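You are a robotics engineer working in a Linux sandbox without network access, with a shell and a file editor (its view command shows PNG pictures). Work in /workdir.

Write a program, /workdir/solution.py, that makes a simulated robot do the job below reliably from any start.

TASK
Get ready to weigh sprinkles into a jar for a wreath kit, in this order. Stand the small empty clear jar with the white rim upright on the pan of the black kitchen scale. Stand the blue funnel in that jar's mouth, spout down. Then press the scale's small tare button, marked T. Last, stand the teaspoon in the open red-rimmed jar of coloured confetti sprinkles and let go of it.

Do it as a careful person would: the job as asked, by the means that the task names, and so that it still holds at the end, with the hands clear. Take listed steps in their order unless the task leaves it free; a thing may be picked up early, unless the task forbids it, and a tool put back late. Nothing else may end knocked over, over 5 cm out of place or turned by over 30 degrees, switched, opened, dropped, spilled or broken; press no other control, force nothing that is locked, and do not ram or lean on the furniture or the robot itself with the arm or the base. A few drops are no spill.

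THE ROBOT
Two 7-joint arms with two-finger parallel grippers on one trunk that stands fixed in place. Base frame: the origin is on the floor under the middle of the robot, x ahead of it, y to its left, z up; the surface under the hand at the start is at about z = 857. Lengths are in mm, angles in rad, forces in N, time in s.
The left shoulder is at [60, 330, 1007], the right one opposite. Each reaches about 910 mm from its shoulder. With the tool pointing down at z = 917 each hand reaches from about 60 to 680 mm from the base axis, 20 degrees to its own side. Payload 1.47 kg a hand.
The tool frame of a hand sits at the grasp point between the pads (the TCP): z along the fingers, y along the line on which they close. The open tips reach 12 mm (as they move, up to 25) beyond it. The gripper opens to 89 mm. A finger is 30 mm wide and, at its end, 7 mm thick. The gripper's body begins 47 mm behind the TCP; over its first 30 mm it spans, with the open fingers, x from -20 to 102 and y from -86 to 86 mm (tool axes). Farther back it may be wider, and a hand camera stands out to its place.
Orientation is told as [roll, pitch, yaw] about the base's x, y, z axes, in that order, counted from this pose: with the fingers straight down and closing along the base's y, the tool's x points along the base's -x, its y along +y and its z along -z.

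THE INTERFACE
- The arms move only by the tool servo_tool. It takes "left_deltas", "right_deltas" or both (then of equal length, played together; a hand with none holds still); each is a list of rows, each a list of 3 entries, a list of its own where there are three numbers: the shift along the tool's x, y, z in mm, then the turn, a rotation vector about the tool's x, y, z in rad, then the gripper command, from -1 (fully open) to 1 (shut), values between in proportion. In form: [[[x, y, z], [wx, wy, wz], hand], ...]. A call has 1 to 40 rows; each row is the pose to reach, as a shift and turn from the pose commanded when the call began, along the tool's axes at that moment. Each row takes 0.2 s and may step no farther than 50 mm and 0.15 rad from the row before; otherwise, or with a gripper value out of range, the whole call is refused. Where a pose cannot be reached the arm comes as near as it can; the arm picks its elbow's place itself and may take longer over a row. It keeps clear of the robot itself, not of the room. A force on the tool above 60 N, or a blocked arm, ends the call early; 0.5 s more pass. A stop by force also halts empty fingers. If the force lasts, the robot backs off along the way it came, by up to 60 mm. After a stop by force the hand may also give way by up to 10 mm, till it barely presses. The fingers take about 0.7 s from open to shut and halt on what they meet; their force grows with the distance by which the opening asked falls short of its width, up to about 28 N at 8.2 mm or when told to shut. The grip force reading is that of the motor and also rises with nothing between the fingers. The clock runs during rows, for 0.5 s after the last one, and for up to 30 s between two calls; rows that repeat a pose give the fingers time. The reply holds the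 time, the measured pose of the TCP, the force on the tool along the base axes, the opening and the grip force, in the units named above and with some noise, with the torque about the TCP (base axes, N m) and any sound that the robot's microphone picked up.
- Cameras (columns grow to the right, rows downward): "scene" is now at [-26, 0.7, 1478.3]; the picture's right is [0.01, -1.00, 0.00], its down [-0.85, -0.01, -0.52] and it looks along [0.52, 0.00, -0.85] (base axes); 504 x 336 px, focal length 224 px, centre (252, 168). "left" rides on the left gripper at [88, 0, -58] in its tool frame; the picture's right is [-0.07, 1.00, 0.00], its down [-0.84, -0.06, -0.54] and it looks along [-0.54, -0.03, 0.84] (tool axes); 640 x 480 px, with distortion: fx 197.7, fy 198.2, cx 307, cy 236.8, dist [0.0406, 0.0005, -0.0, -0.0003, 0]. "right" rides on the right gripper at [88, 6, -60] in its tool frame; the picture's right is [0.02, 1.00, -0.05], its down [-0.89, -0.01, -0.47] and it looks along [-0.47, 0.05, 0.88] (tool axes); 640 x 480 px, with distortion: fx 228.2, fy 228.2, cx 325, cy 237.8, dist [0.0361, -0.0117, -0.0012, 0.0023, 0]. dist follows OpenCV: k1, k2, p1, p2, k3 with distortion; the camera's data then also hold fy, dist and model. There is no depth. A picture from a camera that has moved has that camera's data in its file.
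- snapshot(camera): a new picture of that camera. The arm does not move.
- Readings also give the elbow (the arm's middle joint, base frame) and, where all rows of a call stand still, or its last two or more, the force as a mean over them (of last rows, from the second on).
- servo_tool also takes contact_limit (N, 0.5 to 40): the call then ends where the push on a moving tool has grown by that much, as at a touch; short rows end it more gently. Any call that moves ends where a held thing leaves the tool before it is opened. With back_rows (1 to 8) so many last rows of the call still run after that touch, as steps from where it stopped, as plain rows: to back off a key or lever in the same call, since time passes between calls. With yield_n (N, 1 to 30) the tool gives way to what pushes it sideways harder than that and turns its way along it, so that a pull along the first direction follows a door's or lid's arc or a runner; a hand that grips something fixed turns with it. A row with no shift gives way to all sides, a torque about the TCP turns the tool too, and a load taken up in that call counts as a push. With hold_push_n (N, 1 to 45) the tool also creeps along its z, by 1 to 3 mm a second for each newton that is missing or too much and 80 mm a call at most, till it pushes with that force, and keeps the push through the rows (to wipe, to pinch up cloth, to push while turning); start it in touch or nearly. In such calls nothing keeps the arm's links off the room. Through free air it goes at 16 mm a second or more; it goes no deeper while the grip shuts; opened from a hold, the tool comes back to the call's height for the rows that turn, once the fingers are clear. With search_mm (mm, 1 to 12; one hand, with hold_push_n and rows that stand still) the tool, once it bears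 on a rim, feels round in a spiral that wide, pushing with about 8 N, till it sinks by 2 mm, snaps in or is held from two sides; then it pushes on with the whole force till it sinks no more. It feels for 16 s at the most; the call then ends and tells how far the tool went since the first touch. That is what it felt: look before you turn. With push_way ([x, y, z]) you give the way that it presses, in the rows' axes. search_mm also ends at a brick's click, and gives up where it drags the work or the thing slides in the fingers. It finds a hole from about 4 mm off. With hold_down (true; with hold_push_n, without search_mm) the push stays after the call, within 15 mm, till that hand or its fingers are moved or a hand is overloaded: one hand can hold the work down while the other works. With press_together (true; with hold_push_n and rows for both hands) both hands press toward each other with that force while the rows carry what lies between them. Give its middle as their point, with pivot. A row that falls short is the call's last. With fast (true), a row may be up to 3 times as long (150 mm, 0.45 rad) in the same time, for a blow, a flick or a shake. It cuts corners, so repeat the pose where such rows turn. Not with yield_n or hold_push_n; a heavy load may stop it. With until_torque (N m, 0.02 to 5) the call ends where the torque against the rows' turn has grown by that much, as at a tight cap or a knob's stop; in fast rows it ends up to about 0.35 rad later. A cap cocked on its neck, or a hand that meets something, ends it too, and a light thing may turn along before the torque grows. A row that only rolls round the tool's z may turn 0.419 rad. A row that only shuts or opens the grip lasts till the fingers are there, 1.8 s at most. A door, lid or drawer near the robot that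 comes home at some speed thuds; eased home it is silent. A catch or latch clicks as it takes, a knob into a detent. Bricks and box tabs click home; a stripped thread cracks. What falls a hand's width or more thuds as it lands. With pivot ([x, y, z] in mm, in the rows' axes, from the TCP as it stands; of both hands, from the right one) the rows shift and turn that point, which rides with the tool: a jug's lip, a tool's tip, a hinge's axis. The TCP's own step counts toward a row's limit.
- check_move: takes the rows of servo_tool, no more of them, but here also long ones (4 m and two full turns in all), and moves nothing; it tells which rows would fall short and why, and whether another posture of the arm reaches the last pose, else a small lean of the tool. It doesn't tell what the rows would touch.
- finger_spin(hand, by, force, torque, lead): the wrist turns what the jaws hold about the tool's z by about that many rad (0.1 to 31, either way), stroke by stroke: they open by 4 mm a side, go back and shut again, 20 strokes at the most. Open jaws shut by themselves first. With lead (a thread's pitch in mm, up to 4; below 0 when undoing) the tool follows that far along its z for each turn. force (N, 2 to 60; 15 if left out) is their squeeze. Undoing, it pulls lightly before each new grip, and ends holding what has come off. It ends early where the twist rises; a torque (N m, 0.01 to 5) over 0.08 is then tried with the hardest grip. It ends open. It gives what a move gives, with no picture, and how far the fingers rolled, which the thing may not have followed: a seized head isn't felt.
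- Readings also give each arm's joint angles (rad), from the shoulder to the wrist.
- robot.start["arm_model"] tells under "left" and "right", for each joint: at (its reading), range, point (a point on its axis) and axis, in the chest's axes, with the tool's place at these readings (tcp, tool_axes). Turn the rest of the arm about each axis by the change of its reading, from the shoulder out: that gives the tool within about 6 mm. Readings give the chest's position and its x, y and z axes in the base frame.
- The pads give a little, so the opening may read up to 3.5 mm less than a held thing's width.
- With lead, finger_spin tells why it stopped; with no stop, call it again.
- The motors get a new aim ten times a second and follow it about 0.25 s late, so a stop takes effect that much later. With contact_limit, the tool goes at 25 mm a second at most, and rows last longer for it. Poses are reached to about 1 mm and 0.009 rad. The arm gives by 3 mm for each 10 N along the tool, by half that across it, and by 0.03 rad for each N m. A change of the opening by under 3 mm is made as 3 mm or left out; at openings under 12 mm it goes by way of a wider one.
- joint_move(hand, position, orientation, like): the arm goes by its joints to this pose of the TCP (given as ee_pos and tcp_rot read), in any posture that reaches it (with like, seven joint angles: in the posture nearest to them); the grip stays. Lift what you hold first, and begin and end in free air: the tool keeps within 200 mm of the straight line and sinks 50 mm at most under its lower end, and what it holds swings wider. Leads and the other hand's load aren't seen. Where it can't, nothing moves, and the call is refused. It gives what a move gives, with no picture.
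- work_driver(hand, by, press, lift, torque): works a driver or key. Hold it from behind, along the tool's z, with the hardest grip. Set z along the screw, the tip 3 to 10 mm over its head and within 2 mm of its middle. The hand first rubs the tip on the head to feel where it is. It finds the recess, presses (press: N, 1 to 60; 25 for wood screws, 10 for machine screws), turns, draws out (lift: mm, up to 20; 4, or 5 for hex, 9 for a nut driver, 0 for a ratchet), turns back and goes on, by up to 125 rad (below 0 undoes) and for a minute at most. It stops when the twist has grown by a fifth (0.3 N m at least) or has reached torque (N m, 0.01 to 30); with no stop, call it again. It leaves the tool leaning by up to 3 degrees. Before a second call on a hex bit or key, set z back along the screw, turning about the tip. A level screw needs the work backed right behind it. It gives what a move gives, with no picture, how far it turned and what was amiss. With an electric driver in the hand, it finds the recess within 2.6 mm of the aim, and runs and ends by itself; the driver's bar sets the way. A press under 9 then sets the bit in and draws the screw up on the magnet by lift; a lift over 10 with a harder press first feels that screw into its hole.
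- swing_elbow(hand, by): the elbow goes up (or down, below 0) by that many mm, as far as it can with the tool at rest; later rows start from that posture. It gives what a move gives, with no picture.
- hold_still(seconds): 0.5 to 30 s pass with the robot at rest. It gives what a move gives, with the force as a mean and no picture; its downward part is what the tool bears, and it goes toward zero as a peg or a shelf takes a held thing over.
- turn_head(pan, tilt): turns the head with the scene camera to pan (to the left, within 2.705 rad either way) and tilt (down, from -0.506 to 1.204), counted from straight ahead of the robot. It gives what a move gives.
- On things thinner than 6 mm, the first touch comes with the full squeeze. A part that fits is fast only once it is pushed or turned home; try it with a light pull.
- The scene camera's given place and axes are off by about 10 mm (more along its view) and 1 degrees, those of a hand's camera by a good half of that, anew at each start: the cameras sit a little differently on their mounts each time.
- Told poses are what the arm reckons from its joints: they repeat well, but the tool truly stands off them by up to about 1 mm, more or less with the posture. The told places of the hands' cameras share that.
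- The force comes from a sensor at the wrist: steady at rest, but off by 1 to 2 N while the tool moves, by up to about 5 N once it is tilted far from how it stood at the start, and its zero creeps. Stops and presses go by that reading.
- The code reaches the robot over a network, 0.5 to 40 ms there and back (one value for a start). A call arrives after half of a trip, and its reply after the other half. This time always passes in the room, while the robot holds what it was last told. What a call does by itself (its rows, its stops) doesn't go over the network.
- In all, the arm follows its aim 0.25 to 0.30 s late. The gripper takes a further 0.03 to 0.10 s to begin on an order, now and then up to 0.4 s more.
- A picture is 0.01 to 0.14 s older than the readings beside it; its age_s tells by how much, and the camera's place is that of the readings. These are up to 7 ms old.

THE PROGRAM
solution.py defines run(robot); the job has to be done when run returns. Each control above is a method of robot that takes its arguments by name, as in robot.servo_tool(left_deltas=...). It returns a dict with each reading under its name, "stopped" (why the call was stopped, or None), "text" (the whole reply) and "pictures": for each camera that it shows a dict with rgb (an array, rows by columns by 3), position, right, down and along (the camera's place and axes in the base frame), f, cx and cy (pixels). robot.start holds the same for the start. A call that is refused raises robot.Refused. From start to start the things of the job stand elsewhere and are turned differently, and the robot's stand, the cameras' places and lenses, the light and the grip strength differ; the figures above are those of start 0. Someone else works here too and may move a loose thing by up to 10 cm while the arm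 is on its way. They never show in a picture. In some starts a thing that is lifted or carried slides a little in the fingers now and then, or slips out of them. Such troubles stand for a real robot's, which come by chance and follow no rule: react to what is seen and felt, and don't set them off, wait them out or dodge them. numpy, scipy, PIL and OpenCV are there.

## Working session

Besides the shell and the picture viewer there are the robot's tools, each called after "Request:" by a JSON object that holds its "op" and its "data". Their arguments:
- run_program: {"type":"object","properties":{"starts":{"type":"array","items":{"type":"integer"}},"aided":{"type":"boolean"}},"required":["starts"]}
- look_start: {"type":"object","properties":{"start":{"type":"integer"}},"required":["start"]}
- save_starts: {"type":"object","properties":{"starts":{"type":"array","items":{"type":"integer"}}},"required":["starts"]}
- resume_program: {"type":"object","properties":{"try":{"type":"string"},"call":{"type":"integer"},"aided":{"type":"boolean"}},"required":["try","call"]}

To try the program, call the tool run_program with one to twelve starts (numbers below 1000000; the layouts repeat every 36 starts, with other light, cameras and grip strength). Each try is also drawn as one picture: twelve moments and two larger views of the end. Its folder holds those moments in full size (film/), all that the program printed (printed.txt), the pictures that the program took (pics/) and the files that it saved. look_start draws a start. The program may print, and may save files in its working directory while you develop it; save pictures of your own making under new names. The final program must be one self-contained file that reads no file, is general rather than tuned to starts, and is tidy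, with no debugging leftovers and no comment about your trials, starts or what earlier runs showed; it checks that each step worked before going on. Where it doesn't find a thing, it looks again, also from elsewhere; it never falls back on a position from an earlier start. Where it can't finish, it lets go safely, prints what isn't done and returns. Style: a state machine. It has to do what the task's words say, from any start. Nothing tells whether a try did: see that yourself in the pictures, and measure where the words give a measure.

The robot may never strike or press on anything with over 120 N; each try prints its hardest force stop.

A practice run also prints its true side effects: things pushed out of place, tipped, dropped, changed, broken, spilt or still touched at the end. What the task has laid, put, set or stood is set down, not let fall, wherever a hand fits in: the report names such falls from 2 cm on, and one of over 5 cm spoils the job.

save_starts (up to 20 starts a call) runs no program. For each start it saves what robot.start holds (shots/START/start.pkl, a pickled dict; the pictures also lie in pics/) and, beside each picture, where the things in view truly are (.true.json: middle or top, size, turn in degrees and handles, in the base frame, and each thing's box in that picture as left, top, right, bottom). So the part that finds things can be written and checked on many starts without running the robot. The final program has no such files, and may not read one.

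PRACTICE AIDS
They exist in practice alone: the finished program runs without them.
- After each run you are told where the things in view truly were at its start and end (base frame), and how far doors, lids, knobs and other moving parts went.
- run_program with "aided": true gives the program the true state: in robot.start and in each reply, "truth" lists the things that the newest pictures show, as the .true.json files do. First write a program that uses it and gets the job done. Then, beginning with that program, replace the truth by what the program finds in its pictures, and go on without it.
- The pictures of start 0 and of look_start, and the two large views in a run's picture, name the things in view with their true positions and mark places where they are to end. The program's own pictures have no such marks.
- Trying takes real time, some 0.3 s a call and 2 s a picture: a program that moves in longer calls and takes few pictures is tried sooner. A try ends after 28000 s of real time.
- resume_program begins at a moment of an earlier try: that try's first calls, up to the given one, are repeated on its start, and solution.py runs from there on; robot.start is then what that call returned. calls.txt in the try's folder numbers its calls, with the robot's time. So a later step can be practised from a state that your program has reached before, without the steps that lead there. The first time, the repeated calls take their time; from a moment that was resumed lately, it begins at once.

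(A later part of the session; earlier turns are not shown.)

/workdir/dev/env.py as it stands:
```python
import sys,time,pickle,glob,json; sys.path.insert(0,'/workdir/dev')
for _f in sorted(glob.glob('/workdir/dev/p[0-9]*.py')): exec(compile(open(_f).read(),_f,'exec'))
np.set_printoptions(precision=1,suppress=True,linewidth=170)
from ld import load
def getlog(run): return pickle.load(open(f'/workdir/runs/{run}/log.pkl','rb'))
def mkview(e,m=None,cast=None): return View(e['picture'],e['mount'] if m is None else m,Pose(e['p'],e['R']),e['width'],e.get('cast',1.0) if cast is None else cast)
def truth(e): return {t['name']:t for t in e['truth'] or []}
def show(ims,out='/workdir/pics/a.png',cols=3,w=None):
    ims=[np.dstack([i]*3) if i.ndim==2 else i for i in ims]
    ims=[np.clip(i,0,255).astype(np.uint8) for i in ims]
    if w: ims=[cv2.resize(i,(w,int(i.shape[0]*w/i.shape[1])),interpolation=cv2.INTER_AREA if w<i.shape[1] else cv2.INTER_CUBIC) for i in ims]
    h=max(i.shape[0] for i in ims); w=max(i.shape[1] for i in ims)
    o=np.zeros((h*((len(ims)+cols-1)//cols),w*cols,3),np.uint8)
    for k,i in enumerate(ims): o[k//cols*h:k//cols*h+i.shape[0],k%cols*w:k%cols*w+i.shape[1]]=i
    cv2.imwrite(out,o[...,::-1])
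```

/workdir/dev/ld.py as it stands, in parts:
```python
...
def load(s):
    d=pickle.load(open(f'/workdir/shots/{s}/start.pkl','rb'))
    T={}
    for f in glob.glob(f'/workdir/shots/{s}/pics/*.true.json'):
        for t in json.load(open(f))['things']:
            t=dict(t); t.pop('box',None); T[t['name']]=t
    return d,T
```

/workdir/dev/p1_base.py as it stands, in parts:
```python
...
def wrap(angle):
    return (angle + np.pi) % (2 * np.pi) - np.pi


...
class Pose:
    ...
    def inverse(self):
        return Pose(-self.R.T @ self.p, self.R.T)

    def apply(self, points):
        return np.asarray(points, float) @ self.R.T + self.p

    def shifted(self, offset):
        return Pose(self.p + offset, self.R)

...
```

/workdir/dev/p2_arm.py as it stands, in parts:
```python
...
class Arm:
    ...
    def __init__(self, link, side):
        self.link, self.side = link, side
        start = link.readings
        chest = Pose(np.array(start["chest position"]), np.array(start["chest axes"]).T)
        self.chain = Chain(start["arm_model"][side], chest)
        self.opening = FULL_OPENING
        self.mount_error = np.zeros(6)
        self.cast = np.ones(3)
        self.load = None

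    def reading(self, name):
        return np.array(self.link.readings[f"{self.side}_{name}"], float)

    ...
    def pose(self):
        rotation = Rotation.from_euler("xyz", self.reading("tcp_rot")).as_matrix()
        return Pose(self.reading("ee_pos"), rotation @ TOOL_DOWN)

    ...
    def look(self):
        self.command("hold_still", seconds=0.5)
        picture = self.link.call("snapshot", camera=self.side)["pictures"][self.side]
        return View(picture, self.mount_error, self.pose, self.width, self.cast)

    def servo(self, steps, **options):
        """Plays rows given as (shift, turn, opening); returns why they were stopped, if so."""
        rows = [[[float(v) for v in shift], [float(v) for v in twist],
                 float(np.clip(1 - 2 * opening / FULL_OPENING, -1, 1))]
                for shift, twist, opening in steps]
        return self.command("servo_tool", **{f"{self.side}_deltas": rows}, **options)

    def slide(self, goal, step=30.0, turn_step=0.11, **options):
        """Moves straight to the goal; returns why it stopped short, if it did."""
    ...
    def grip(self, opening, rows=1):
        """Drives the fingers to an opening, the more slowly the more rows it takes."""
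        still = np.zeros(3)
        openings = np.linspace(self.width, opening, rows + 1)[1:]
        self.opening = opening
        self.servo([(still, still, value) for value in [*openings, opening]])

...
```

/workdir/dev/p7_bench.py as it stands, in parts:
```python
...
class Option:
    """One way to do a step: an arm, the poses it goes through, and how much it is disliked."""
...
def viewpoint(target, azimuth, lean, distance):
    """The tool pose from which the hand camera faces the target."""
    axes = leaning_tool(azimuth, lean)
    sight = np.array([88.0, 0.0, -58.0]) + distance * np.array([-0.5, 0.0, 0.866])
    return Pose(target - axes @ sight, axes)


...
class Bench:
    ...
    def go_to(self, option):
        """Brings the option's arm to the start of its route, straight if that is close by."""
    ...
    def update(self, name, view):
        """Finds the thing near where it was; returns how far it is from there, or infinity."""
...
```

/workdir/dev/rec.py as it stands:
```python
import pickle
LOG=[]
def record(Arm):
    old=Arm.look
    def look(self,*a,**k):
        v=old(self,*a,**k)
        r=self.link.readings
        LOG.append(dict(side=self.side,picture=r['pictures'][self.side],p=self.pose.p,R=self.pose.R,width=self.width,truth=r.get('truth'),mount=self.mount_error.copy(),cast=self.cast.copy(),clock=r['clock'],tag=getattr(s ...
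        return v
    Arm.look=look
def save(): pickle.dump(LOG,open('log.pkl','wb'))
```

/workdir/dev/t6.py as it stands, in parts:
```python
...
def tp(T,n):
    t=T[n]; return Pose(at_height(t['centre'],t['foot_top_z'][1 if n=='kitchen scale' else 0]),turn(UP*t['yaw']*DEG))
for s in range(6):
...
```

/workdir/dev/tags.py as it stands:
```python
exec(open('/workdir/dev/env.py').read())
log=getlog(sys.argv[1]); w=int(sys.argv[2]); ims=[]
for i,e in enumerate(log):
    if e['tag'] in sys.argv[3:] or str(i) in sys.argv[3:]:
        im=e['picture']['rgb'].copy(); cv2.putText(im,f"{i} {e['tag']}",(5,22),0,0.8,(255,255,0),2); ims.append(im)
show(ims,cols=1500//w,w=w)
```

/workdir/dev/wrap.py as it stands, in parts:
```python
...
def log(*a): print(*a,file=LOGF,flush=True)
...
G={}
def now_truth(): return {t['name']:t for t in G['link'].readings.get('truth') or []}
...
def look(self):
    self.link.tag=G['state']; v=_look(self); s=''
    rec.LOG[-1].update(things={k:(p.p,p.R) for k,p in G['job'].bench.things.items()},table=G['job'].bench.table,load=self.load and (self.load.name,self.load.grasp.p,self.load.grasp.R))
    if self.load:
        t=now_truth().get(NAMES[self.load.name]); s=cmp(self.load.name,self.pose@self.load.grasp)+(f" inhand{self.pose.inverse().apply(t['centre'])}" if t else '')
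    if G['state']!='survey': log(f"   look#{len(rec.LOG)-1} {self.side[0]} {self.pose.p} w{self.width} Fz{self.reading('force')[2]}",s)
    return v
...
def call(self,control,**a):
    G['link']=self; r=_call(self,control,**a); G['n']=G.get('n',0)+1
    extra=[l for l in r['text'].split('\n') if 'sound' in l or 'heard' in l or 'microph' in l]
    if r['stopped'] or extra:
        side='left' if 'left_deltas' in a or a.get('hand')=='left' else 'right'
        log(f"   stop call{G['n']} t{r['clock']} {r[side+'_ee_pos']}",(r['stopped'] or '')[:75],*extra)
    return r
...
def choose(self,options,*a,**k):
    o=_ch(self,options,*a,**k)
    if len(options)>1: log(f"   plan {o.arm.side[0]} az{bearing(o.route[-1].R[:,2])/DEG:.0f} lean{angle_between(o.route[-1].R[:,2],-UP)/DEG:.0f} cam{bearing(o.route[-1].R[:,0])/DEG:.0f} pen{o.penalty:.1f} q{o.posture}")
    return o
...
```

Request:
{"op": "run_program", "data": {"starts": [7,11,13,14,15,16], "aided": true}}

```text
start 7: the program ran to its end; ended at 400 s after 250 calls; force stops 0; side effects: none; picture: runs/013_start7/film.png
truly, at the start (base frame, mm): empty kit jar middle [607.0, 334.0, 880.0], turned -68.0 degrees; kitchen scale pan top [609.0, -125.0, 868.0], turned -96.0 degrees; funnel middle [321.0, -375.0, 911.0], turned -91.0 degrees; kitchen scale tare button middle [500.0, -170.0, 869.0], slid to -0.0 (shut 0.0, open 2.0); teaspoon middle [315.0, -114.0, 855.0], turned -42.0 degrees; confetti sprinkles jar middle [263.0, 53.0, 878.0], turned 155.0 degrees; kitchen scale middle [591.0, -123.0, 859.0], turned -96.0 degrees
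truly, at the end (base frame, mm): empty kit jar middle [622.0, -121.0, 898.0], turned -108.0 degrees; kitchen scale pan top [609.0, -125.0, 868.0], turned -96.0 degrees; funnel middle [629.0, -127.0, 935.0], turned -49.0 degrees; kitchen scale tare button middle [500.0, -170.0, 869.0], slid to -0.0 (shut 0.0, open 2.0); teaspoon middle [239.0, 62.0, 915.0], turned -20.0 degrees; confetti sprinkles jar middle [263.0, 53.0, 878.0], turned 155.0 degrees; scroll wheel middle [634.0, 590.0, 871.0], turned to 0.0 degrees (shut 0.0, open 360.0); left mouse button middle [641.0, 577.0, 874.0], slid to -0.0 (shut 0.0, open 1.0); right mouse button middle [638.0, 605.0, 874.0], slid to -0.0 (shut 0.0, open 1.0); red hat mesh square middle [650.0, -372.0, 875.0], its own corners [[516.0, -337.0, 911.0], [522.0, -417.0, 926.0], [784.0, -403.0, 929.0], [777.0, -316.0, 912.0]], 54% lying open; computer mouse middle [668.0, 595.0, 869.0], turned -82.0 degrees; mesh square middle [695.0, -546.0, 875.0], its own corners [[559.0, -520.0, 911.0], [571.0, -600.0, 926.0], [831.0, -567.0, 929.0], [818.0, -481.0, 912.0]], 54% lying open
truly, parts that move: kitchen scale tare button slides from 0 (shut) to 2 (open) mm: -0 at the start, -0 to 1 on the way, -0 at the end; scroll wheel turns from 0 (shut) to 360 (open) degrees: 0 at the start, 0 to 0 on the way, 0 at the end; left mouse button slides from 0 (shut) to 1 (open) mm: -0 at the start, -0 to -0 on the way, -0 at the end; right mouse button slides from 0 (shut) to 1 (open) mm: -0 at the start, -0 to -0 on the way, -0 at the end; wire clip jaw turns from 0 (shut) to 30 (open) degrees: -0 at the start, -0 to -0 on the way, -0 at the end; pliers handle turns from 0 (shut) to 17 (open) degrees: -0 at the start, -0 to -0 on the way, -0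 at the end; wire clip jaw turns from 0 (shut) to 30 (open) degrees: -0 at the start, -0 to -0 on the way, -0 at the end; wire clip jaw turns from 0 (shut) to 30 (open) degrees: -0 at the start, -0 to -0 on the way, -0 at the end
REVIEW: it is still to do: stand the teaspoon in the sprinkles
TAKE_SPOON: the spoon is nowhere to be seen

start 11: the program ran to its end; ended at 330 s after 205 calls; force stops 0; side effects: none; picture: runs/013_start11/film.png
truly, at the start (base frame, mm): empty kit jar middle [552.0, 232.0, 884.0], turned -12.0 degrees; kitchen scale pan top [575.0, -78.0, 872.0], turned 174.0 degrees; funnel middle [336.0, -130.0, 914.0], turned -59.0 degrees; kitchen scale tare button middle [531.0, 31.0, 873.0], slid to -0.0 (shut 0.0, open 2.0); teaspoon middle [243.0, 152.0, 859.0], turned -131.0 degrees; confetti sprinkles jar middle [367.0, 412.0, 882.0], turned -97.0 degrees; kitchen scale middle [577.0, -60.0, 863.0], turned 174.0 degrees; red hat mesh square middle [642.0, -309.0, 879.0], its own corners [[506.0, -284.0, 915.0], [518.0, -364.0, 930.0], [778.0, -331.0, 932.0], [765.0, -245.0, 916.0]], 54% lying open; mesh petal middle [803.0, 16.0, 878.0], its own corners [[798.0, 95.0, 873.0], [799.0, -59.0, 883.0], [809.0, -59.0, 888.0], [805.0, 95.0, 873.0]], 61% lying open
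truly, at the end (base frame, mm): empty kit jar middle [584.0, -89.0, 902.0], turned -40.0 degrees; kitchen scale pan top [575.0, -78.0, 872.0], turned 174.0 degrees; funnel middle [589.0, -98.0, 938.0], turned -59.0 degrees; kitchen scale tare button middle [532.0, 31.0, 873.0], slid to -0.0 (shut 0.0, open 2.0); teaspoon middle [364.0, 439.0, 922.0], turned -78.0 degrees; confetti sprinkles jar middle [369.0, 413.0, 882.0], turned -94.0 degrees; left mouse button middle [566.0, 636.0, 878.0], slid to -0.0 (shut 0.0, open 1.0); scroll wheel middle [558.0, 649.0, 875.0], turned to 0.0 degrees (shut 0.0, open 360.0); right mouse button middle [561.0, 664.0, 878.0], slid to -0.0 (shut 0.0, open 1.0); wire clip jaw middle [620.0, 567.0, 864.0], turned to -0.0 degrees (shut 0.0, open 30.0); computer mouse middle [592.0, 656.0, 872.0], turned -78.0 degrees; wire clip middle [628.0, 569.0, 865.0], turned -96.0 degrees; wire clip middle [617.0, 589.0, 859.0], turned 78.0 degrees; wire clip jaw middle [626.0, 591.0, 859.0], turned to -0.0 degrees (shut 0.0, open 30.0); wooden dowel middle [628.0, 707.0, 870.0], turned 160.0 degrees; mesh square middle [700.0, -479.0, 879.0], its own corners [[562.0, -464.0, 915.0], [580.0, -542.0, 930.0], [837.0, -491.0, 932.0], [818.0, -406.0, 916.0]], 54% lying open
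truly, parts that move: kitchen scale tare button slides from 0 (shut) to 2 (open) mm: -0 at the start, -0 to 0.7 on the way, -0 at the end; left mouse button slides from 0 (shut) to 1 (open) mm: -0 at the start, -0 to -0 on the way, -0 at the end; scroll wheel turns from 0 (shut) to 360 (open) degrees: 0 at the start, 0 to 0 on the way, 0 at the end; right mouse button slides from 0 (shut) to 1 (open) mm: -0 at the start, -0 to -0 on the way, -0 at the end; wire clip jaw turns from 0 (shut) to 30 (open) degrees: -0 at the start, -0 to -0 on the way, -0 at the end; wire clip jaw turns from 0 (shut) to 30 (open) degrees: -0 at the start, -0 to -0 on the way, -0 at the end; wire clip jaw turns from 0 (shut) to 30 (open) degrees: -0 at the start, -0 to -0 on the way, -0 at the end; wire clip jaw turns from 0 (shut) to 30 (open) degrees: -0 at the start, -0 to -0 on the way, -0 at the end

start 13: the program ran to its end; ended at 384 s after 225 calls; force stops 0; side effects: none; picture: runs/013_start13/film.png
truly, at the start (base frame, mm): empty kit jar middle [583.0, 230.0, 893.0], turned 48.0 degrees; kitchen scale pan top [607.0, -68.0, 881.0], turned 0.0 degrees; funnel middle [347.0, -299.0, 924.0], turned -158.0 degrees; kitchen scale tare button middle [662.0, -172.0, 882.0], slid to -0.0 (shut 0.0, open 2.0); teaspoon middle [337.0, -44.0, 868.0], turned 164.0 degrees; confetti sprinkles jar middle [337.0, 470.0, 891.0], turned -10.0 degrees; kitchen scale middle [607.0, -86.0, 872.0], turned 0.0 degrees
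truly, at the end (base frame, mm): empty kit jar middle [599.0, -60.0, 911.0], turned 22.0 degrees; kitchen scale pan top [607.0, -68.0, 881.0], turned 0.0 degrees; funnel middle [605.0, -52.0, 948.0], turned 41.0 degrees; teaspoon middle [311.0, 478.0, 930.0], turned -14.0 degrees; confetti sprinkles jar middle [337.0, 470.0, 891.0], turned -10.0 degrees; left mouse button middle [611.0, 623.0, 887.0], slid to -0.0 (shut 0.0, open 1.0); scroll wheel middle [603.0, 636.0, 884.0], turned to 0.0 degrees (shut 0.0, open 360.0); right mouse button middle [606.0, 651.0, 887.0], slid to -0.0 (shut 0.0, open 1.0); computer mouse middle [636.0, 642.0, 882.0], turned -79.0 degrees; wire clip jaw middle [663.0, 553.0, 873.0], turned to -0.0 degrees (shut 0.0, open 30.0); wire clip middle [661.0, 575.0, 869.0], turned 77.0 degrees
truly, parts that move: kitchen scale tare button slides from 0 (shut) to 2 (open) mm: -0 at the start, -0 to 1.3 on the way, -0 at the end; left mouse button slides from 0 (shut) to 1 (open) mm: -0 at the start, -0 to -0 on the way, -0 at the end; scroll wheel turns from 0 (shut) to 360 (open) degrees: 0 at the start, 0 to 0 on the way, 0 at the end; right mouse button slides from 0 (shut) to 1 (open) mm: -0 at the start, -0 to -0 on the way, -0 at the end; wire clip jaw turns from 0 (shut) to 30 (open) degrees: -0 at the start, -0 to -0 on the way, -0 at the end; wire clip jaw turns from 0 (shut) to 30 (open) degrees: -0 at the start, -0 to -0 on the way, -0 at the end; wire clip jaw turns from 0 (shut) to 30 (open) degrees: -0 at the start, -0 to -0 on the way, -0 at the end; wire clip jaw turns from 0 (shut) to 30 (open) degrees: -0 at the start, -0 to -0 on the way, -0 at the end
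TAKE_SPOON: the fingers shut to 0 mm, which is not the spoon

start 14: the program ran to its end; ended at 395 s after 235 calls; force stops 0; side effects: none; picture: runs/013_start14/film.png
truly, at the start (base frame, mm): empty kit jar middle [573.0, 213.0, 889.0], turned -76.0 degrees; kitchen scale pan top [612.0, -103.0, 877.0], turned -101.0 degrees; funnel middle [379.0, -106.0, 919.0], turned 160.0 degrees; kitchen scale tare button middle [500.0, -138.0, 878.0], slid to -0.0 (shut 0.0, open 2.0); teaspoon middle [388.0, 68.0, 864.0], turned 107.0 degrees; confetti sprinkles jar middle [464.0, 247.0, 887.0], turned 127.0 degrees; kitchen scale middle [594.0, -99.0, 868.0], turned -101.0 degrees
truly, at the end (base frame, mm): empty kit jar middle [625.0, -99.0, 907.0], turned -100.0 degrees; kitchen scale pan top [612.0, -103.0, 877.0], turned -101.0 degrees; funnel middle [625.0, -87.0, 943.0], turned 81.0 degrees; kitchen scale tare button middle [500.0, -138.0, 878.0], slid to -0.0 (shut 0.0, open 2.0); teaspoon middle [484.0, 266.0, 923.0], turned -140.0 degrees; confetti sprinkles jar middle [465.0, 249.0, 887.0], turned 127.0 degrees; left mouse button middle [663.0, 601.0, 883.0], slid to -0.0 (shut 0.0, open 1.0); scroll wheel middle [657.0, 615.0, 880.0], turned to 0.0 degrees (shut 0.0, open 360.0); right mouse button middle [660.0, 630.0, 883.0], slid to -0.0 (shut 0.0, open 1.0); mesh square middle [688.0, -522.0, 884.0], its own corners [[553.0, -493.0, 920.0], [563.0, -573.0, 935.0], [823.0, -547.0, 937.0], [813.0, -461.0, 921.0]], 54% lying open; red hat mesh square middle [647.0, -347.0, 884.0], its own corners [[514.0, -309.0, 920.0], [519.0, -389.0, 935.0], [780.0, -382.0, 937.0], [776.0, -295.0, 921.0]], 54% lying open
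truly, parts that move: kitchen scale tare button slides from 0 (shut) to 2 (open) mm: -0 at the start, -0 to 0.3 on the way, -0 at the end; left mouse button slides from 0 (shut) to 1 (open) mm: -0 at the start, -0 to -0 on the way, -0 at the end; scroll wheel turns from 0 (shut) to 360 (open) degrees: 0 at the start, 0 to 0 on the way, 0 at the end; right mouse button slides from 0 (shut) to 1 (open) mm: -0 at the start, -0 to -0 on the way, -0 at the end; wire clip jaw turns from 0 (shut) to 30 (open) degrees: -0 at the start, -0 to -0 on the way, -0 at the end; wire clip jaw turns from 0 (shut) to 30 (open) degrees: -0 at the start, -0 to -0 on the way, -0 at the end; wire clip jaw turns from 0 (shut) to 30 (open) degrees: -0 at the start, -0 to -0 on the way, -0 at the end
PLACE_SPOON: the spoon slipped from the right hand
PLACE_SPOON: the spoon slipped from the right hand

start 15: the program ran to its end; ended at 1526 s after 1064 calls; force stops 0; side effects: spoon on the floor; picture: runs/013_start15/film.png
truly, at the start (base frame, mm): empty kit jar middle [717.0, 54.0, 884.0], turned 145.0 degrees; kitchen scale pan top [597.0, -134.0, 872.0], turned 90.0 degrees; funnel middle [357.0, -268.0, 914.0], turned -3.0 degrees; kitchen scale tare button middle [701.0, -79.0, 873.0], slid to -0.0 (shut 0.0, open 2.0); teaspoon middle [342.0, 56.0, 859.0], turned 178.0 degrees; confetti sprinkles jar middle [423.0, 347.0, 882.0], turned -98.0 degrees; kitchen scale middle [615.0, -134.0, 863.0], turned 90.0 degrees
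truly, at the end (base frame, mm): empty kit jar middle [589.0, -142.0, 902.0], turned 123.0 degrees; kitchen scale pan top [597.0, -134.0, 872.0], turned 90.0 degrees; funnel middle [585.0, -151.0, 938.0], turned -119.0 degrees; kitchen scale tare button middle [701.0, -79.0, 873.0], slid to -0.0 (shut 0.0, open 2.0); confetti sprinkles jar middle [423.0, 347.0, 882.0], turned -98.0 degrees; red hat mesh square middle [663.0, -383.0, 879.0], its own corners [[530.0, -343.0, 915.0], [533.0, -424.0, 930.0], [795.0, -419.0, 932.0], [792.0, -332.0, 916.0]], 54% lying open; left mouse button middle [689.0, 565.0, 878.0], slid to -0.0 (shut 0.0, open 1.0); right mouse button middle [686.0, 594.0, 878.0], slid to -0.0 (shut 0.0, open 1.0)
truly, parts that move: kitchen scale tare button slides from 0 (shut) to 2 (open) mm: -0 at the start, -0 to -0 on the way, -0 at the end; scroll wheel turns from 0 (shut) to 360 (open) degrees: 0 at the start, 0 to 0 on the way, 0 at the end; left mouse button slides from 0 (shut) to 1 (open) mm: -0 at the start, -0 to -0 on the way, -0 at the end; right mouse button slides from 0 (shut) to 1 (open) mm: -0 at the start, -0 to -0 on the way, -0 at the end; wire clip jaw turns from 0 (shut) to 30 (open) degrees: -0 at the start, -0 to -0 on the way, -0 at the end; wire clip jaw turns from 0 (shut) to 30 (open) degrees: -0 at the start, -0 to -0 on the way, -0 at the end; wire clip jaw turns from 0 (shut) to 30 (open) degrees: -0 at the start, -0 to -0 on the way, -0 at the end; wire clip jaw turns from 0 (shut) to 30 (open) degrees: -0 at the start, -0 to -0 on the way, -0 at the end
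TARE: the button did not click at 10 N
TAKE_SPOON: the fingers shut to 0 mm, which is not the spoon
PLACE_SPOON: the spoon slipped from the left hand
PLACE_SPOON: the spoon slipped from the left hand
PLACE_SPOON: the spoon slipped from the left hand
TAKE_SPOON: the spoon is nowhere to be seen
TAKE_SPOON: the spoon is nowhere to be seen
TAKE_SPOON: the spoon is nowhere to be seen
TAKE_SPOON: the spoon is nowhere to be seen
TAKE_SPOON: the spoon is nowhere to be seen
PLACE_SPOON: the spoon slipped from the left hand
TAKE_SPOON: the spoon is nowhere to be seen
TAKE_SPOON: the spoon is nowhere to be seen
TAKE_SPOON: the spoon is nowhere to be seen
TAKE_SPOON: the spoon is nowhere to be seen
Not done: stand the teaspoon in the sprinkles.

start 16: the program ran to its end; ended at 277 s after 170 calls; force stops 0; side effects: none; picture: runs/013_start16/film.png
truly, at the start (base frame, mm): empty kit jar middle [576.0, 3.0, 896.0], turned 144.0 degrees; kitchen scale pan top [571.0, -167.0, 884.0], turned 165.0 degrees; funnel middle [359.0, -323.0, 927.0], turned 171.0 degrees; kitchen scale tare button middle [545.0, -53.0, 886.0], slid to -0.0 (shut 0.0, open 2.0); teaspoon middle [305.0, 16.0, 872.0], turned -82.0 degrees; confetti sprinkles jar middle [231.0, 117.0, 894.0], turned 176.0 degrees; kitchen scale middle [576.0, -150.0, 875.0], turned 165.0 degrees
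truly, at the end (base frame, mm): empty kit jar middle [576.0, -170.0, 914.0], turned 123.0 degrees; kitchen scale pan top [571.0, -167.0, 884.0], turned 165.0 degrees; funnel middle [579.0, -161.0, 951.0], turned 64.0 degrees; kitchen scale tare button middle [545.0, -53.0, 886.0], slid to -0.0 (shut 0.0, open 2.0); teaspoon middle [217.0, 140.0, 933.0], turned -59.0 degrees; confetti sprinkles jar middle [231.0, 117.0, 894.0], turned 176.0 degrees; red hat mesh square middle [649.0, -397.0, 892.0], its own corners [[513.0, -368.0, 928.0], [523.0, -448.0, 943.0], [784.0, -421.0, 945.0], [773.0, -335.0, 928.0]], 54% lying open; mesh square middle [702.0, -568.0, 892.0], its own corners [[565.0, -549.0, 928.0], [580.0, -628.0, 943.0], [839.0, -583.0, 945.0], [822.0, -498.0, 928.0]], 54% lying open
truly, parts that move: kitchen scale tare button slides from 0 (shut) to 2 (open) mm: -0 at the start, -0 to 1.9 on the way, -0 at the end; scroll wheel turns from 0 (shut) to 360 (open) degrees: 0 at the start, 0 to 0 on the way, 0 at the end; left mouse button slides from 0 (shut) to 1 (open) mm: -0 at the start, -0 to -0 on the way, -0 at the end; right mouse button slides from 0 (shut) to 1 (open) mm: -0 at the start, -0 to -0 on the way, -0 at the end; wire clip jaw turns from 0 (shut) to 30 (open) degrees: -0 at the start, -0 to -0 on the way, -0 at the end; wire clip jaw turns from 0 (shut) to 30 (open) degrees: -0 at the start, -0 to -0 on the way, -0 at the end; wire clip jaw turns from 0 (shut) to 30 (open) degrees: -0 at the start, -0 to -0 on the way, -0 at the end
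```

```bash
cd /workdir; f(){ awk '/^TARE/{p=1} p' runs/$1/log.txt | grep -v "jar_on_pan\|  fit \|zero " | grep "^[A-Z]\|SETB\|stop\|spoon@\|handle" | cut -c1-150 | head -$2; }; f 013_start15 78; echo; f 013_start14 50 | grep -v "^R\|handle"
```

```text
TARE t189.4 call112
   stop call120 t204.3 [701.3, -78.3, 902.8] stopped in row 21 (left hand): the force on the tool changed by as much as 
  SETBACK the button did not click at 10 N
RECOVER t206.3 call121
REVIEW t214.9 call125
     handle 0.14
TARE t225.1 call133
   stop call140 t241.2 [697.9, -73.6, 902.3] stopped in row 28 (left hand): the force on the tool changed by as much as  heard: click
REVIEW t244.2 call143
     handle 0.16
TAKE_SPOON t259.5 call153
     update moved 3.3 score 1.38 spoon@[344.9  54.  859.2] err[ 2.9 -2.   0.2] tilt0
   stop call160 t274.2 [380.2, 51.6, 881.1] stopped in row 17 (left hand): the force on the tool changed by as much as 
  SETBACK the fingers shut to 0 mm, which is not the spoon
RECOVER t277.6 call162
REVIEW t286.3 call166
     handle 0.16
TAKE_SPOON t295.6 call174
     update moved inf score 0.70 spoon@[344.9  54.  859.2] err[-33.1  82.    0.2] tilt18
     update moved 2.7 score 1.57 spoon@[380.  -26.1 859.2] err[2.  1.9 0.2] tilt18
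   stop call193 t329.8 [410.5, -28.5, 880.9] stopped in row 17 (left hand): the force on the tool changed by as much as 
PLACE_SPOON t337.7 call195
   stop call197 t340.9 [401.2, -18.3, 1036.8] stopped in row 4 (left hand): the held thing left the tool; the commanded p
  SETBACK the spoon slipped from the left hand
RECOVER t340.9 call197
REVIEW t350.1 call202
     handle 0.14
TAKE_SPOON t358.4 call209
     update moved 1.8 score 1.57 spoon@[405.8 -42.5 859.2] err[ 2.8 -1.5  0.2] tilt0
   stop call221 t379.5 [436.4, -45.1, 881.2] stopped in row 18 (left hand): the force on the tool changed by as much as 
PLACE_SPOON t387.2 call223
   stop call224 t388.5 [435.6, -44.5, 927.9] stopped in row 5 (left hand): the held thing left the tool; the commanded p
  SETBACK the spoon slipped from the left hand
RECOVER t388.5 call224
REVIEW t398.4 call229
     handle 0.18
TAKE_SPOON t408.1 call237
     update moved 2.7 score 1.45 spoon@[407.1 -41.8 859.2] err[2.1 0.2 0.2] tilt0
   stop call249 t430.0 [432.3, -43.8, 880.4] stopped in row 17 (left hand): the force on the tool changed by as much as 
PLACE_SPOON t437.7 call251
   look#44 l [ 430.4  347.2 1029.2] w8.0 Fz-0.2 spoon@[ 411.6  347.2 1001.2] err[ 0.6 -0.8  2.2] tilt83 inhand[18.8 -0.6 30.6]
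   stop call259 t452.3 [350.1, 509.8, 1156.5] stopped (left hand): the held thing left the tool; the commanded pose is no heard: thud
  SETBACK the spoon slipped from the left hand
RECOVER t452.3 call259
REVIEW t453.8 call260
     handle 0.16
TAKE_SPOON t467.0 call272
  SETBACK the spoon is nowhere to be seen
RECOVER t547.5 call336
REVIEW t551.6 call338
     handle 0.22
TAKE_SPOON t560.9 call346
  SETBACK the spoon is nowhere to be seen
RECOVER t649.9 call411
REVIEW t654.4 call413
     handle 0.15
TAKE_SPOON t663.1 call421
  SETBACK the spoon is nowhere to be seen
RECOVER t737.8 call480
REVIEW t741.1 call482
     handle 0.15
TAKE_SPOON t750.4 call489
  SETBACK the spoon is nowhere to be seen
RECOVER t830.0 call555
REVIEW t834.5 call557
     handle 0.15
TAKE_SPOON t843.2 call564
  SETBACK the spoon is nowhere to be seen
RECOVER t927.2 call631
REVIEW t931.4 call633
     handle 0.16
TAKE_SPOON t940.0 call640
     update moved 3.7 score 1.50 spoon@[304.2 515.2 859.2] err[-2.8  0.2 -0.8] tilt176
   stop call679 t997.9 [271.3, 529.8, 880.8] stopped in row 17 (left hand): the force on the tool changed by as much as 
PLACE_SPOON t1005.6 call681
   stop call683 t1009.5 [271.6, 528.9, 1123.6] stopped in row 7 (left hand): the held thing left the tool; the commanded p heard: thud, thud, thud
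  SETBACK the spoon slipped from the left hand
RECOVER t1009.5 call683

TARE t191.4 call114
   stop call144 t234.6 [501.7, -134.6, 902.8] stopped in row 21 (right hand): the force on the tool changed by as much as heard: click
TAKE_SPOON t237.5 call147
     update moved 2.3 score 1.64 spoon@[385.3  70.  863.7] err[-2.7  2.  -0.3] tilt0
   stop call155 t254.2 [395.9, 35.6, 885.4] stopped in row 17 (right hand): the force on the tool changed by as much as
PLACE_SPOON t261.9 call157
   stop call159 t265.6 [394.6, 36.5, 1135.4] stopped in row 7 (right hand): the held thing left the tool; the commanded  heard: thud
  SETBACK the spoon slipped from the right hand
TAKE_SPOON t281.1 call169
     update moved 1.3 score 1.67 spoon@[387.9  56.9 863.7] err[-1.1  0.9 -0.3] tilt13
   stop call182 t303.3 [397.4, 22.9, 885.0] stopped in row 17 (right hand): the force on the tool changed by as much as
PLACE_SPOON t311.2 call184
   stop call186 t315.1 [397.6, 22.5, 1146.6] stopped in row 8 (right hand): the held thing left the tool; the commanded  heard: thud
  SETBACK the spoon slipped from the right hand
TAKE_SPOON t331.7 call197
     update moved 1.4 score 1.67 spoon@[393.7 -46.2 863.7] err[-0.3 -0.2 -0.3] tilt13
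   stop call210 t353.1 [413.4, -75.5, 885.6] stopped in row 17 (right hand): the force on the tool changed by as much as
PLACE_SPOON t356.3 call212
   look#39 r [ 457.6  243.  1044.8] w8.1 Fz0.5 spoon@[ 471.5  254.  1006.5] err[ 0.5 -1.  -0.5] tilt83 inhand[13.5  0.5 39.6]
   look#40 r [453.1 240.  984.3] w8.1 Fz0.5 spoon@[466.6 251.1 945.8] err[ 0.6 -0.9 -0.2] tilt83 inhand[13.8  0.4 39.8]
END jar[625.0, -99.0, 907.0] tilt0 funnel[625.0, -87.0, 943.0] tilt180 spoon[484.0, 266.0, 923.0] tilt57 sprinkles[465.0, 249.0, 887.0] tilt0 scale[59
```

```bash
cd /workdir; for r in 008_start4 009_start9 013_start14 013_start15 013_start7 013_start16; do echo $r; grep "inhand" runs/$r/log.txt | sed 's/look#//; s/\[[^]]*\] w/w/; s/@\[[^]]*\]//' | cut -c1-120; done
```

```text
008_start4
   13 l w51.1 Fz-0.6 jar err[ 0.5 -1.3 -0.6] tilt1 inhand[-3.2 -1.   2. ]
   21 r w17.7 Fz-0.4 funnel err[ 0.3 -0.4 -0.1] tilt98 inhand[-36.4   2.3  25.9]
   23 l w8.0 Fz-0.1 funnel err[0.7 1.7 2.9] tilt98 inhand[ -5.4 -11.7  75.2]
   24 l w8.0 Fz-0.6 funnel err[ 2.7 -0.7 -1.1] tilt179 inhand[ -6.4 -11.3  75. ]
   25 l w8.0 Fz-0.7 funnel err[-1.  -1.6  0.5] tilt179 inhand[ -6.7 -11.1  75.4]
   26 l w8.0 Fz0.3 funnel err[-0.7 -1.5 -0.3] tilt180 inhand[ -6.4 -10.9  74.9]
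009_start9
   18 r w50.4 Fz0.0 jar err[0.4 0.2 0.3] tilt0 inhand[-2.9  0.4  3.5]
   21 r w17.2 Fz-0.3 funnel err[-0.6 -3.2 -0.2] tilt97 inhand[-23.7  -2.7  41.3]
   23 l w6.4 Fz-0.3 funnel err[-1.1  1.7  2.5] tilt97 inhand[  2.9 -26.5  84.8]
   24 l w6.4 Fz-0.8 funnel err[-3.9  3.6  0.9] tilt176 inhand[  0.  -31.1  89.4]
   25 l w6.4 Fz-0.4 funnel err[ 0.6 -0.2 -0.1] tilt180 inhand[  0.2 -31.2  89.2]
   26 l w6.4 Fz-0.6 funnel err[ 0.   0.3 -0.6] tilt180 inhand[  0.2 -31.7  89.3]
   27 l w6.4 Fz0.2 funnel err[-0.2  0.9 -0.9] tilt179 inhand[  0.4 -32.5  89.4]
   44 r w8.5 Fz0.2 spoon err[-0.4  0.3  3.2] tilt95 inhand[16.6 -0.1 42.2]
013_start14
   13 l w51.5 Fz-0.6 jar err[ 0.1  1.2 -0.2] tilt0 inhand[-0.7 -0.1  3.6]
   16 r w17.9 Fz0.6 funnel err[-0.2 -0.7 -0.2] tilt98 inhand[-33.7   9.   29.5]
   18 l w9.6 Fz-1.0 funnel err[1.  1.  2.4] tilt100 inhand[ -8.9 -14.1  76.2]
   19 l w9.1 Fz-0.8 funnel err[-1.4 -1.3 -0.4] tilt178 inhand[-11.1 -16.   77.3]
   20 l w9.1 Fz-1.2 funnel err[1.2 0.  0.8] tilt179 inhand[-10.8 -15.5  77. ]
   21 l w9.1 Fz-0.6 funnel err[-0.   0.2 -0.5] tilt179 inhand[-10.6 -16.4  76.7]
   22 l w9.1 Fz0.3 funnel err[-0.2 -0.3  0.1] tilt180 inhand[-10.8 -16.2  76.9]
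   39 r w8.1 Fz0.5 spoon err[ 0.5 -1.  -0.5] tilt83 inhand[13.5  0.5 39.6]
   40 r w8.1 Fz0.5 spoon err[ 0.6 -0.9 -0.2] tilt83 inhand[13.8  0.4 39.8]
013_start15
   13 l w50.0 Fz0.2 jar err[ 1.4 -1.9  0.4] tilt4 inhand[-5.  -0.4  2.5]
   16 r w17.6 Fz0.2 funnel err[-0.3 -0.2  1.1] tilt99 inhand[-27.1  -9.3  34.3]
   18 l w7.6 Fz0.2 funnel err[-1.   1.7  2.1] tilt99 inhand[ 10.  -19.7  79.8]
   19 l w7.6 Fz-0.1 funnel err[ 0.7 -0.8  1.3] tilt179 inhand[  9.3 -19.   80.6]
   20 l w7.6 Fz0.1 funnel err[-1.1 -0.1  1.4] tilt178 inhand[ 10.3 -19.7  80.3]
   21 l w7.6 Fz1.3 funnel err[-1.3 -0.2  0.9] tilt179 inhand[  9.8 -20.1  80.6]
   44 l w8.0 Fz-0.2 spoon err[ 0.6 -0.8  2.2] tilt83 inhand[18.8 -0.6 30.6]
013_start7
   13 l w51.2 Fz-0.9 jar err[-0.7  0.3 -0.8] tilt0 inhand[-2.3 -0.   2.8]
   18 r w17.5 Fz-0.1 funnel err[-0.5 -0.2 -2.1] tilt98 inhand[-23.5  -1.6  37.5]
   20 l w8.8 Fz-1.8 funnel err[-1.  -0.4  0. ] tilt99 inhand[  1.9 -26.4  81.9]
   21 l w8.8 Fz-1.1 funnel err[0.7 0.9 0.4] tilt179 inhand[  2.5 -26.2  81.6]
   22 l w8.8 Fz-1.0 funnel err[0.7 0.3 0.7] tilt180 inhand[  2.5 -26.4  81.8]
   23 l w8.0 Fz-0.5 funnel err[ 0.6 -1.1  0.7] tilt180 inhand[  1.5 -25.4  81.5]
   28 r w8.0 Fz-0.1 spoon err[-0.  -0.6  0.5] tilt83 inhand[14.3 -0.9 40.9]
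   29 r w8.0 Fz0.1 spoon err[ 0.5 -0.4  0.7] tilt84 inhand[14.1 -0.6 41.3]
013_start16
   15 r w50.7 Fz-0.1 jar err[-2.3  0.6 -0.2] tilt1 inhand[-1.4  0.7  4.1]
   18 r w17.6 Fz-0.1 funnel err[-0.  -0.9 -0.1] tilt98 inhand[-31.7   9.   30.1]
   20 l w8.1 Fz0.5 funnel err[0.7 1.4 4.1] tilt98 inhand[ -8.8 -15.1  76.8]
   21 l w8.1 Fz-0.3 funnel err[-0.5 -0.1 -1.7] tilt180 inhand[ -9.1 -14.8  76.8]
   22 l w8.1 Fz-0.2 funnel err[ 1.1  0.5 -1.5] tilt179 inhand[ -8.  -14.6  77.3]
   23 l w8.1 Fz0.8 funnel err[-0.2  0.4 -1.8] tilt180 inhand[ -8.1 -14.8  77.1]
   28 l w8.1 Fz-0.8 spoon err[-0.9 -1.   0.9] tilt82 inhand[17.8 -0.9 29.7]
   29 l w8.1 Fz-0.4 spoon err[-1.  -0.6  0.9] tilt82 inhand[18.  -0.7 29.3]
```

```bash
cd /workdir/dev; cat > xsol.py <<'EOF'
import sys,glob; sys.path.insert(0,'/workdir/dev')
for f in sorted(glob.glob('/workdir/dev/p[0-9]*.py'))+['/workdir/dev/wrap.py','/workdir/dev/x.py']: exec(compile(open(f).read(),f,'exec'))
EOF
cat > x.py <<'EOF'
def run(robot):
  try:
    import pickle
    robot.start.setdefault('arm_model',pickle.load(open('/workdir/shots/0/start.pkl','rb'))['arm_model'])
    job=Job(robot); b=job.bench; G.update(job=job,state='x',link=b.link); arm=b.right; b.table=857
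    def rep(k):
        b.link.call('snapshot',camera='right'); t=now_truth().get('teaspoon'); r=b.link.readings
        log(k,r['clock'],arm.pose.p,arm.width,r['right_finger_force'],t and (arm.pose.inverse().apply(t['centre']),t['tilt'],t['foot_top_z']))
    rep(0)
    for k in range(1,9):
        arm.slide(arm.pose.shifted(30*UP),step=12); rep(k)
    arm.look()
    p=arm.pose
    for az,ln in ((-160,75),(-100,75)):
        try: b.go_to(b.choose([Option(b.left,[viewpoint(p.apply([0,0,20]),az*DEG+d*DEG,ln*DEG,200)]) for d in (0,15,-15)])); b.left.look()
        except Setback as e: log(e)
    rep(9)
  finally: rec.save()
EOF
cp xsol.py ../solution.py; sed -n 150,160p ../runs/013_start14/calls.txt
```

```text
150 245.3 s servo_tool
151 247.1 s servo_tool
152 248.1 s hold_still
153 248.1 s snapshot
154 250.2 s servo_tool
155 254.2 s servo_tool
156 255.1 s servo_tool
157 261.9 s servo_tool
158 263.8 s servo_tool
159 265.6 s servo_tool
160 267.2 s hold_still
```

```bash
cd /workdir/dev; sed -i 's/b.table=857/b.table=857; arm.opening=0/' x.py
```

```text
(no output)
```

Request:
{"op": "resume_program", "data": {"try": "013_start14", "call": 157, "aided": true}}

```text
start 14: the program ran to its end; ended at 281 s after 27 calls; force stops 0; side effects: none; picture: runs/014_start14/film.png
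truly, at the start (base frame, mm): empty kit jar middle [573.0, 213.0, 889.0], turned -76.0 degrees; kitchen scale pan top [612.0, -103.0, 877.0], turned -101.0 degrees; funnel middle [379.0, -106.0, 919.0], turned 160.0 degrees; kitchen scale tare button middle [500.0, -138.0, 878.0], slid to -0.0 (shut 0.0, open 2.0); teaspoon middle [388.0, 68.0, 864.0], turned 107.0 degrees; confetti sprinkles jar middle [464.0, 247.0, 887.0], turned 127.0 degrees; kitchen scale middle [594.0, -99.0, 868.0], turned -101.0 degrees
truly, at the end (base frame, mm): empty kit jar middle [625.0, -99.0, 907.0], turned -100.0 degrees; kitchen scale pan top [612.0, -103.0, 877.0], turned -101.0 degrees; funnel middle [625.0, -87.0, 943.0], turned 81.0 degrees; kitchen scale tare button middle [500.0, -138.0, 878.0], slid to -0.0 (shut 0.0, open 2.0); teaspoon middle [385.0, 55.0, 864.0], turned 101.0 degrees; confetti sprinkles jar middle [464.0, 247.0, 887.0], turned 127.0 degrees; kitchen scale middle [594.0, -99.0, 868.0], turned -101.0 degrees
truly, parts that move: kitchen scale tare button slides from 0 (shut) to 2 (open) mm: -0 at the start, -0 to 0.3 on the way, -0 at the end; left mouse button slides from 0 (shut) to 1 (open) mm: -0 at the start, -0 to -0 on the way, -0 at the end; scroll wheel turns from 0 (shut) to 360 (open) degrees: 0 at the start, 0 to 0 on the way, 0 at the end; right mouse button slides from 0 (shut) to 1 (open) mm: -0 at the start, -0 to -0 on the way, -0 at the end; wire clip jaw turns from 0 (shut) to 30 (open) degrees: -0 at the start, -0 to -0 on the way, -0 at the end; wire clip jaw turns from 0 (shut) to 30 (open) degrees: -0 at the start, -0 to -0 on the way, -0 at the end; wire clip jaw turns from 0 (shut) to 30 (open) degrees: -0 at the start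, -0 to -0 on the way, -0 at the end
```

```bash
cd /workdir/dev; cut -c1-180 ../runs/014_start14/log.txt
```

```text
0 261.9 [396.   35.4 886.2] 8.1 4.3 (array([12.8,  0.4, 38.4]), 0, [857.0, 871.0])
1 263.3 [395.1  35.7 916.7] 8.1 3.5 (array([12.3,  0.1, 38.6]), 0, [887.0, 902.0])
2 264.7 [395.6  36.2 947. ] 8.1 4.0 (array([12.5, -0.5, 37.8]), 0, [917.0, 932.0])
3 266.1 [395.3  35.9 976.7] 8.1 4.0 (array([12.2, -0. , 38.5]), 0, [947.0, 962.0])
4 267.5 [ 395.2   35.8 1006.8] 8.1 3.5 (array([12.2,  0. , 38.6]), 0, [977.0, 992.0])
5 268.9 [ 395.8   36.  1036.9] 8.1 4.2 (array([11.9,  0.4, 38.5]), 0, [1007.0, 1022.0])
   stop call12 t270.1 [395.6, 36.4, 1067.0] stopped in row 4 (right hand): the held thing left the tool; the commanded  heard: thud
6 270.1 [ 395.6   36.4 1067. ] 0.0 20.6 (array([-107.9,   -4.3,  173.2]), 13, [853.0, 874.0])
7 271.5 [ 395.2   36.1 1097.1] 0.0 20.8 (array([-126.2,   -3.7,  197.1]), 13, [853.0, 874.0])
8 272.9 [ 395.8   36.5 1127. ] 0.0 20.9 (array([-144.6,   -4.3,  220.7]), 13, [853.0, 874.0])
   look#0 r [ 395.8   36.5 1126.8] w0.0 Fz0.1 
   plan l az-145 lean75 cam-145 pen0.0 q[-0.4  0.8  0.8  1.1  0.7  2.2 -1.8]
   look#1 l [ 481.1  110.4 1152.1] w88.9 Fz-0.9 
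   plan l az-115 lean75 cam-115 pen0.0 q[-0.2  0.1  0.   1.9  1.1  2.  -2.1]
   look#2 l [ 438.1  145.5 1152.2] w88.9 Fz-0.7 
9 281.1 [ 395.8   36.4 1126.8] 0.0 21.0 (array([-144.7,   -3.8,  220.4]), 13, [853.0, 874.0])
```

```bash
cd /workdir/dev; cat > x.py <<'EOF'
def run(robot):
  try:
    import pickle
    robot.start.setdefault('arm_model',pickle.load(open('/workdir/shots/0/start.pkl','rb'))['arm_model'])
    job=Job(robot); b=job.bench; G.update(job=job,state='x',link=b.link); arm=b.right; b.table=857; arm.opening=28
    def rep(k,pic=False):
        if pic: b.link.call('snapshot',camera='right')
        t=now_truth().get('teaspoon'); r=b.link.readings
        log(k,r['clock'],arm.pose.p,arm.width,r['right_finger_force'],arm.reading('force'),pic and t and (arm.pose.inverse().apply(t['centre']),t['tilt'],t['foot_top_z']))
    z=np.zeros(3); rep('start',True)
    for o in (20,14,5,0,0,0): arm.servo([(z,z,o)]); rep(o)
    arm.grip(28); rep('open'); arm.grip(0); rep('shut at once',True)
    arm.grip(28); rep('open'); arm.grip(0,rows=5); rep('shut slowly',True)
    arm.slide(arm.pose.shifted(30*UP),step=12); rep('lifted',True)
    arm.look()
    p=arm.pose
    for az,ln in ((-160,70),(-100,70),(0,70)):
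        try: b.go_to(b.choose([Option(b.left,[viewpoint(p.apply([0,0,20]),az*DEG+d*DEG,(ln+e)*DEG,220)]) for d in (0,15,-15) for e in (0,-10)])); b.left.look()
        except Setback as e: log(e)
    rep(9,True)
  finally: rec.save()
EOF
```

```text
(no output)
```

Request:
{"op": "resume_program", "data": {"try": "013_start14", "call": 156, "aided": true}}

```text
start 14: the program ran to its end; ended at 294 s after 32 calls; force stops 0; side effects: spoon is still touched; picture: runs/015_start14/film.png
truly, at the start (base frame, mm): empty kit jar middle [573.0, 213.0, 889.0], turned -76.0 degrees; kitchen scale pan top [612.0, -103.0, 877.0], turned -101.0 degrees; funnel middle [379.0, -106.0, 919.0], turned 160.0 degrees; kitchen scale tare button middle [500.0, -138.0, 878.0], slid to -0.0 (shut 0.0, open 2.0); teaspoon middle [388.0, 68.0, 864.0], turned 107.0 degrees; confetti sprinkles jar middle [464.0, 247.0, 887.0], turned 127.0 degrees; kitchen scale middle [594.0, -99.0, 868.0], turned -101.0 degrees
truly, at the end (base frame, mm): funnel middle [625.0, -87.0, 943.0], turned 81.0 degrees; teaspoon middle [386.0, 68.0, 894.0], turned 106.0 degrees; confetti sprinkles jar middle [464.0, 247.0, 887.0], turned 127.0 degrees; kitchen scale middle [594.0, -99.0, 868.0], turned -101.0 degrees
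truly, parts that move: kitchen scale tare button slides from 0 (shut) to 2 (open) mm: -0 at the start, -0 to 0.3 on the way, -0 at the end; left mouse button slides from 0 (shut) to 1 (open) mm: -0 at the start, -0 to -0 on the way, -0 at the end; scroll wheel turns from 0 (shut) to 360 (open) degrees: 0 at the start, 0 to 0 on the way, 0 at the end; right mouse button slides from 0 (shut) to 1 (open) mm: -0 at the start, -0 to -0 on the way, -0 at the end; wire clip jaw turns from 0 (shut) to 30 (open) degrees: -0 at the start, -0 to -0 on the way, -0 at the end; wire clip jaw turns from 0 (shut) to 30 (open) degrees: -0 at the start, -0 to -0 on the way, -0 at the end; wire clip jaw turns from 0 (shut) to 30 (open) degrees: -0 at the start, -0 to -0 on the way, -0 at the end
```

```bash
cd /workdir/dev; cut -c1-180 ../runs/015_start14/log.txt; python tags.py 015_start14 750 x
```

```text
start 255.1 [396.   35.9 886.5] 28.1 0.0 [1.2 0.8 0.4] (array([12.1,  1.2, 38.1]), 0, [857.0, 871.0])
20 256.1 [396.   35.9 886.5] 20.0 0.2 [1.1 0.9 0.6] False
14 257.1 [396.   35.9 886.5] 14.0 0.0 [1.1 0.7 0.4] False
5 258.2 [395.9  35.9 886.5] 8.1 22.5 [1.1 0.8 0.4] False
0 259.0 [395.9  35.9 886.5] 8.1 22.2 [1.1 0.9 0.6] False
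0 259.7 [395.9  35.9 886.5] 8.1 22.5 [1.2 0.8 0.5] False
0 260.5 [395.9  35.9 886.5] 8.1 22.7 [1.3 0.8 0.5] False
open 261.6 [395.9  35.9 886.5] 28.1 0.1 [1.1 0.6 0.3] False
shut at once 263.0 [395.9  35.9 886.5] 8.1 28.2 [1.2 0.8 0.5] (array([12.3,  0.3, 38.3]), 0, [857.0, 871.0])
open 264.4 [395.9  35.9 886.5] 27.6 0.1 [1.1 0.9 0.4] False
shut slowly 271.1 [395.9  35.9 886.5] 8.1 5.1 [1.2 0.8 0.5] (array([12.3,  0.3, 38.3]), 0, [857.0, 871.0])
lifted 272.5 [395.   35.8 916.7] 8.1 5.3 [ 1.1  0.9 -0.1] (array([12.3,  0.3, 38.5]), 0, [887.0, 901.0])
   look#0 r [395.   35.9 916.5] w8.1 Fz0.0 
   plan l az-145 lean60 cam-145 pen0.0 q[ 0.1  0.6 -0.   1.4  0.7  2.  -2.4]
   look#1 l [476.7 107.2 985.8] w88.9 Fz-0.5 
   plan l az-115 lean60 cam-115 pen0.0 q[ 0.1  0.1 -0.1  2.1  0.9  1.6 -2.3]
   look#2 l [435.4 141.8 986.3] w88.9 Fz-0.8 
   plan l az15 lean60 cam15 pen0.0 q[ 1.3 -0.2  0.1  2.5 -1.   1.3  2.2]
   look#3 l [290.7  20.4 986.6] w88.9 Fz-0.3 
9 294.3 [395.   35.9 916.6] 8.1 5.3 [ 1.1  0.9 -0.2] (array([12.3,  0.2, 38.4]), 0, [887.0, 901.0])
```

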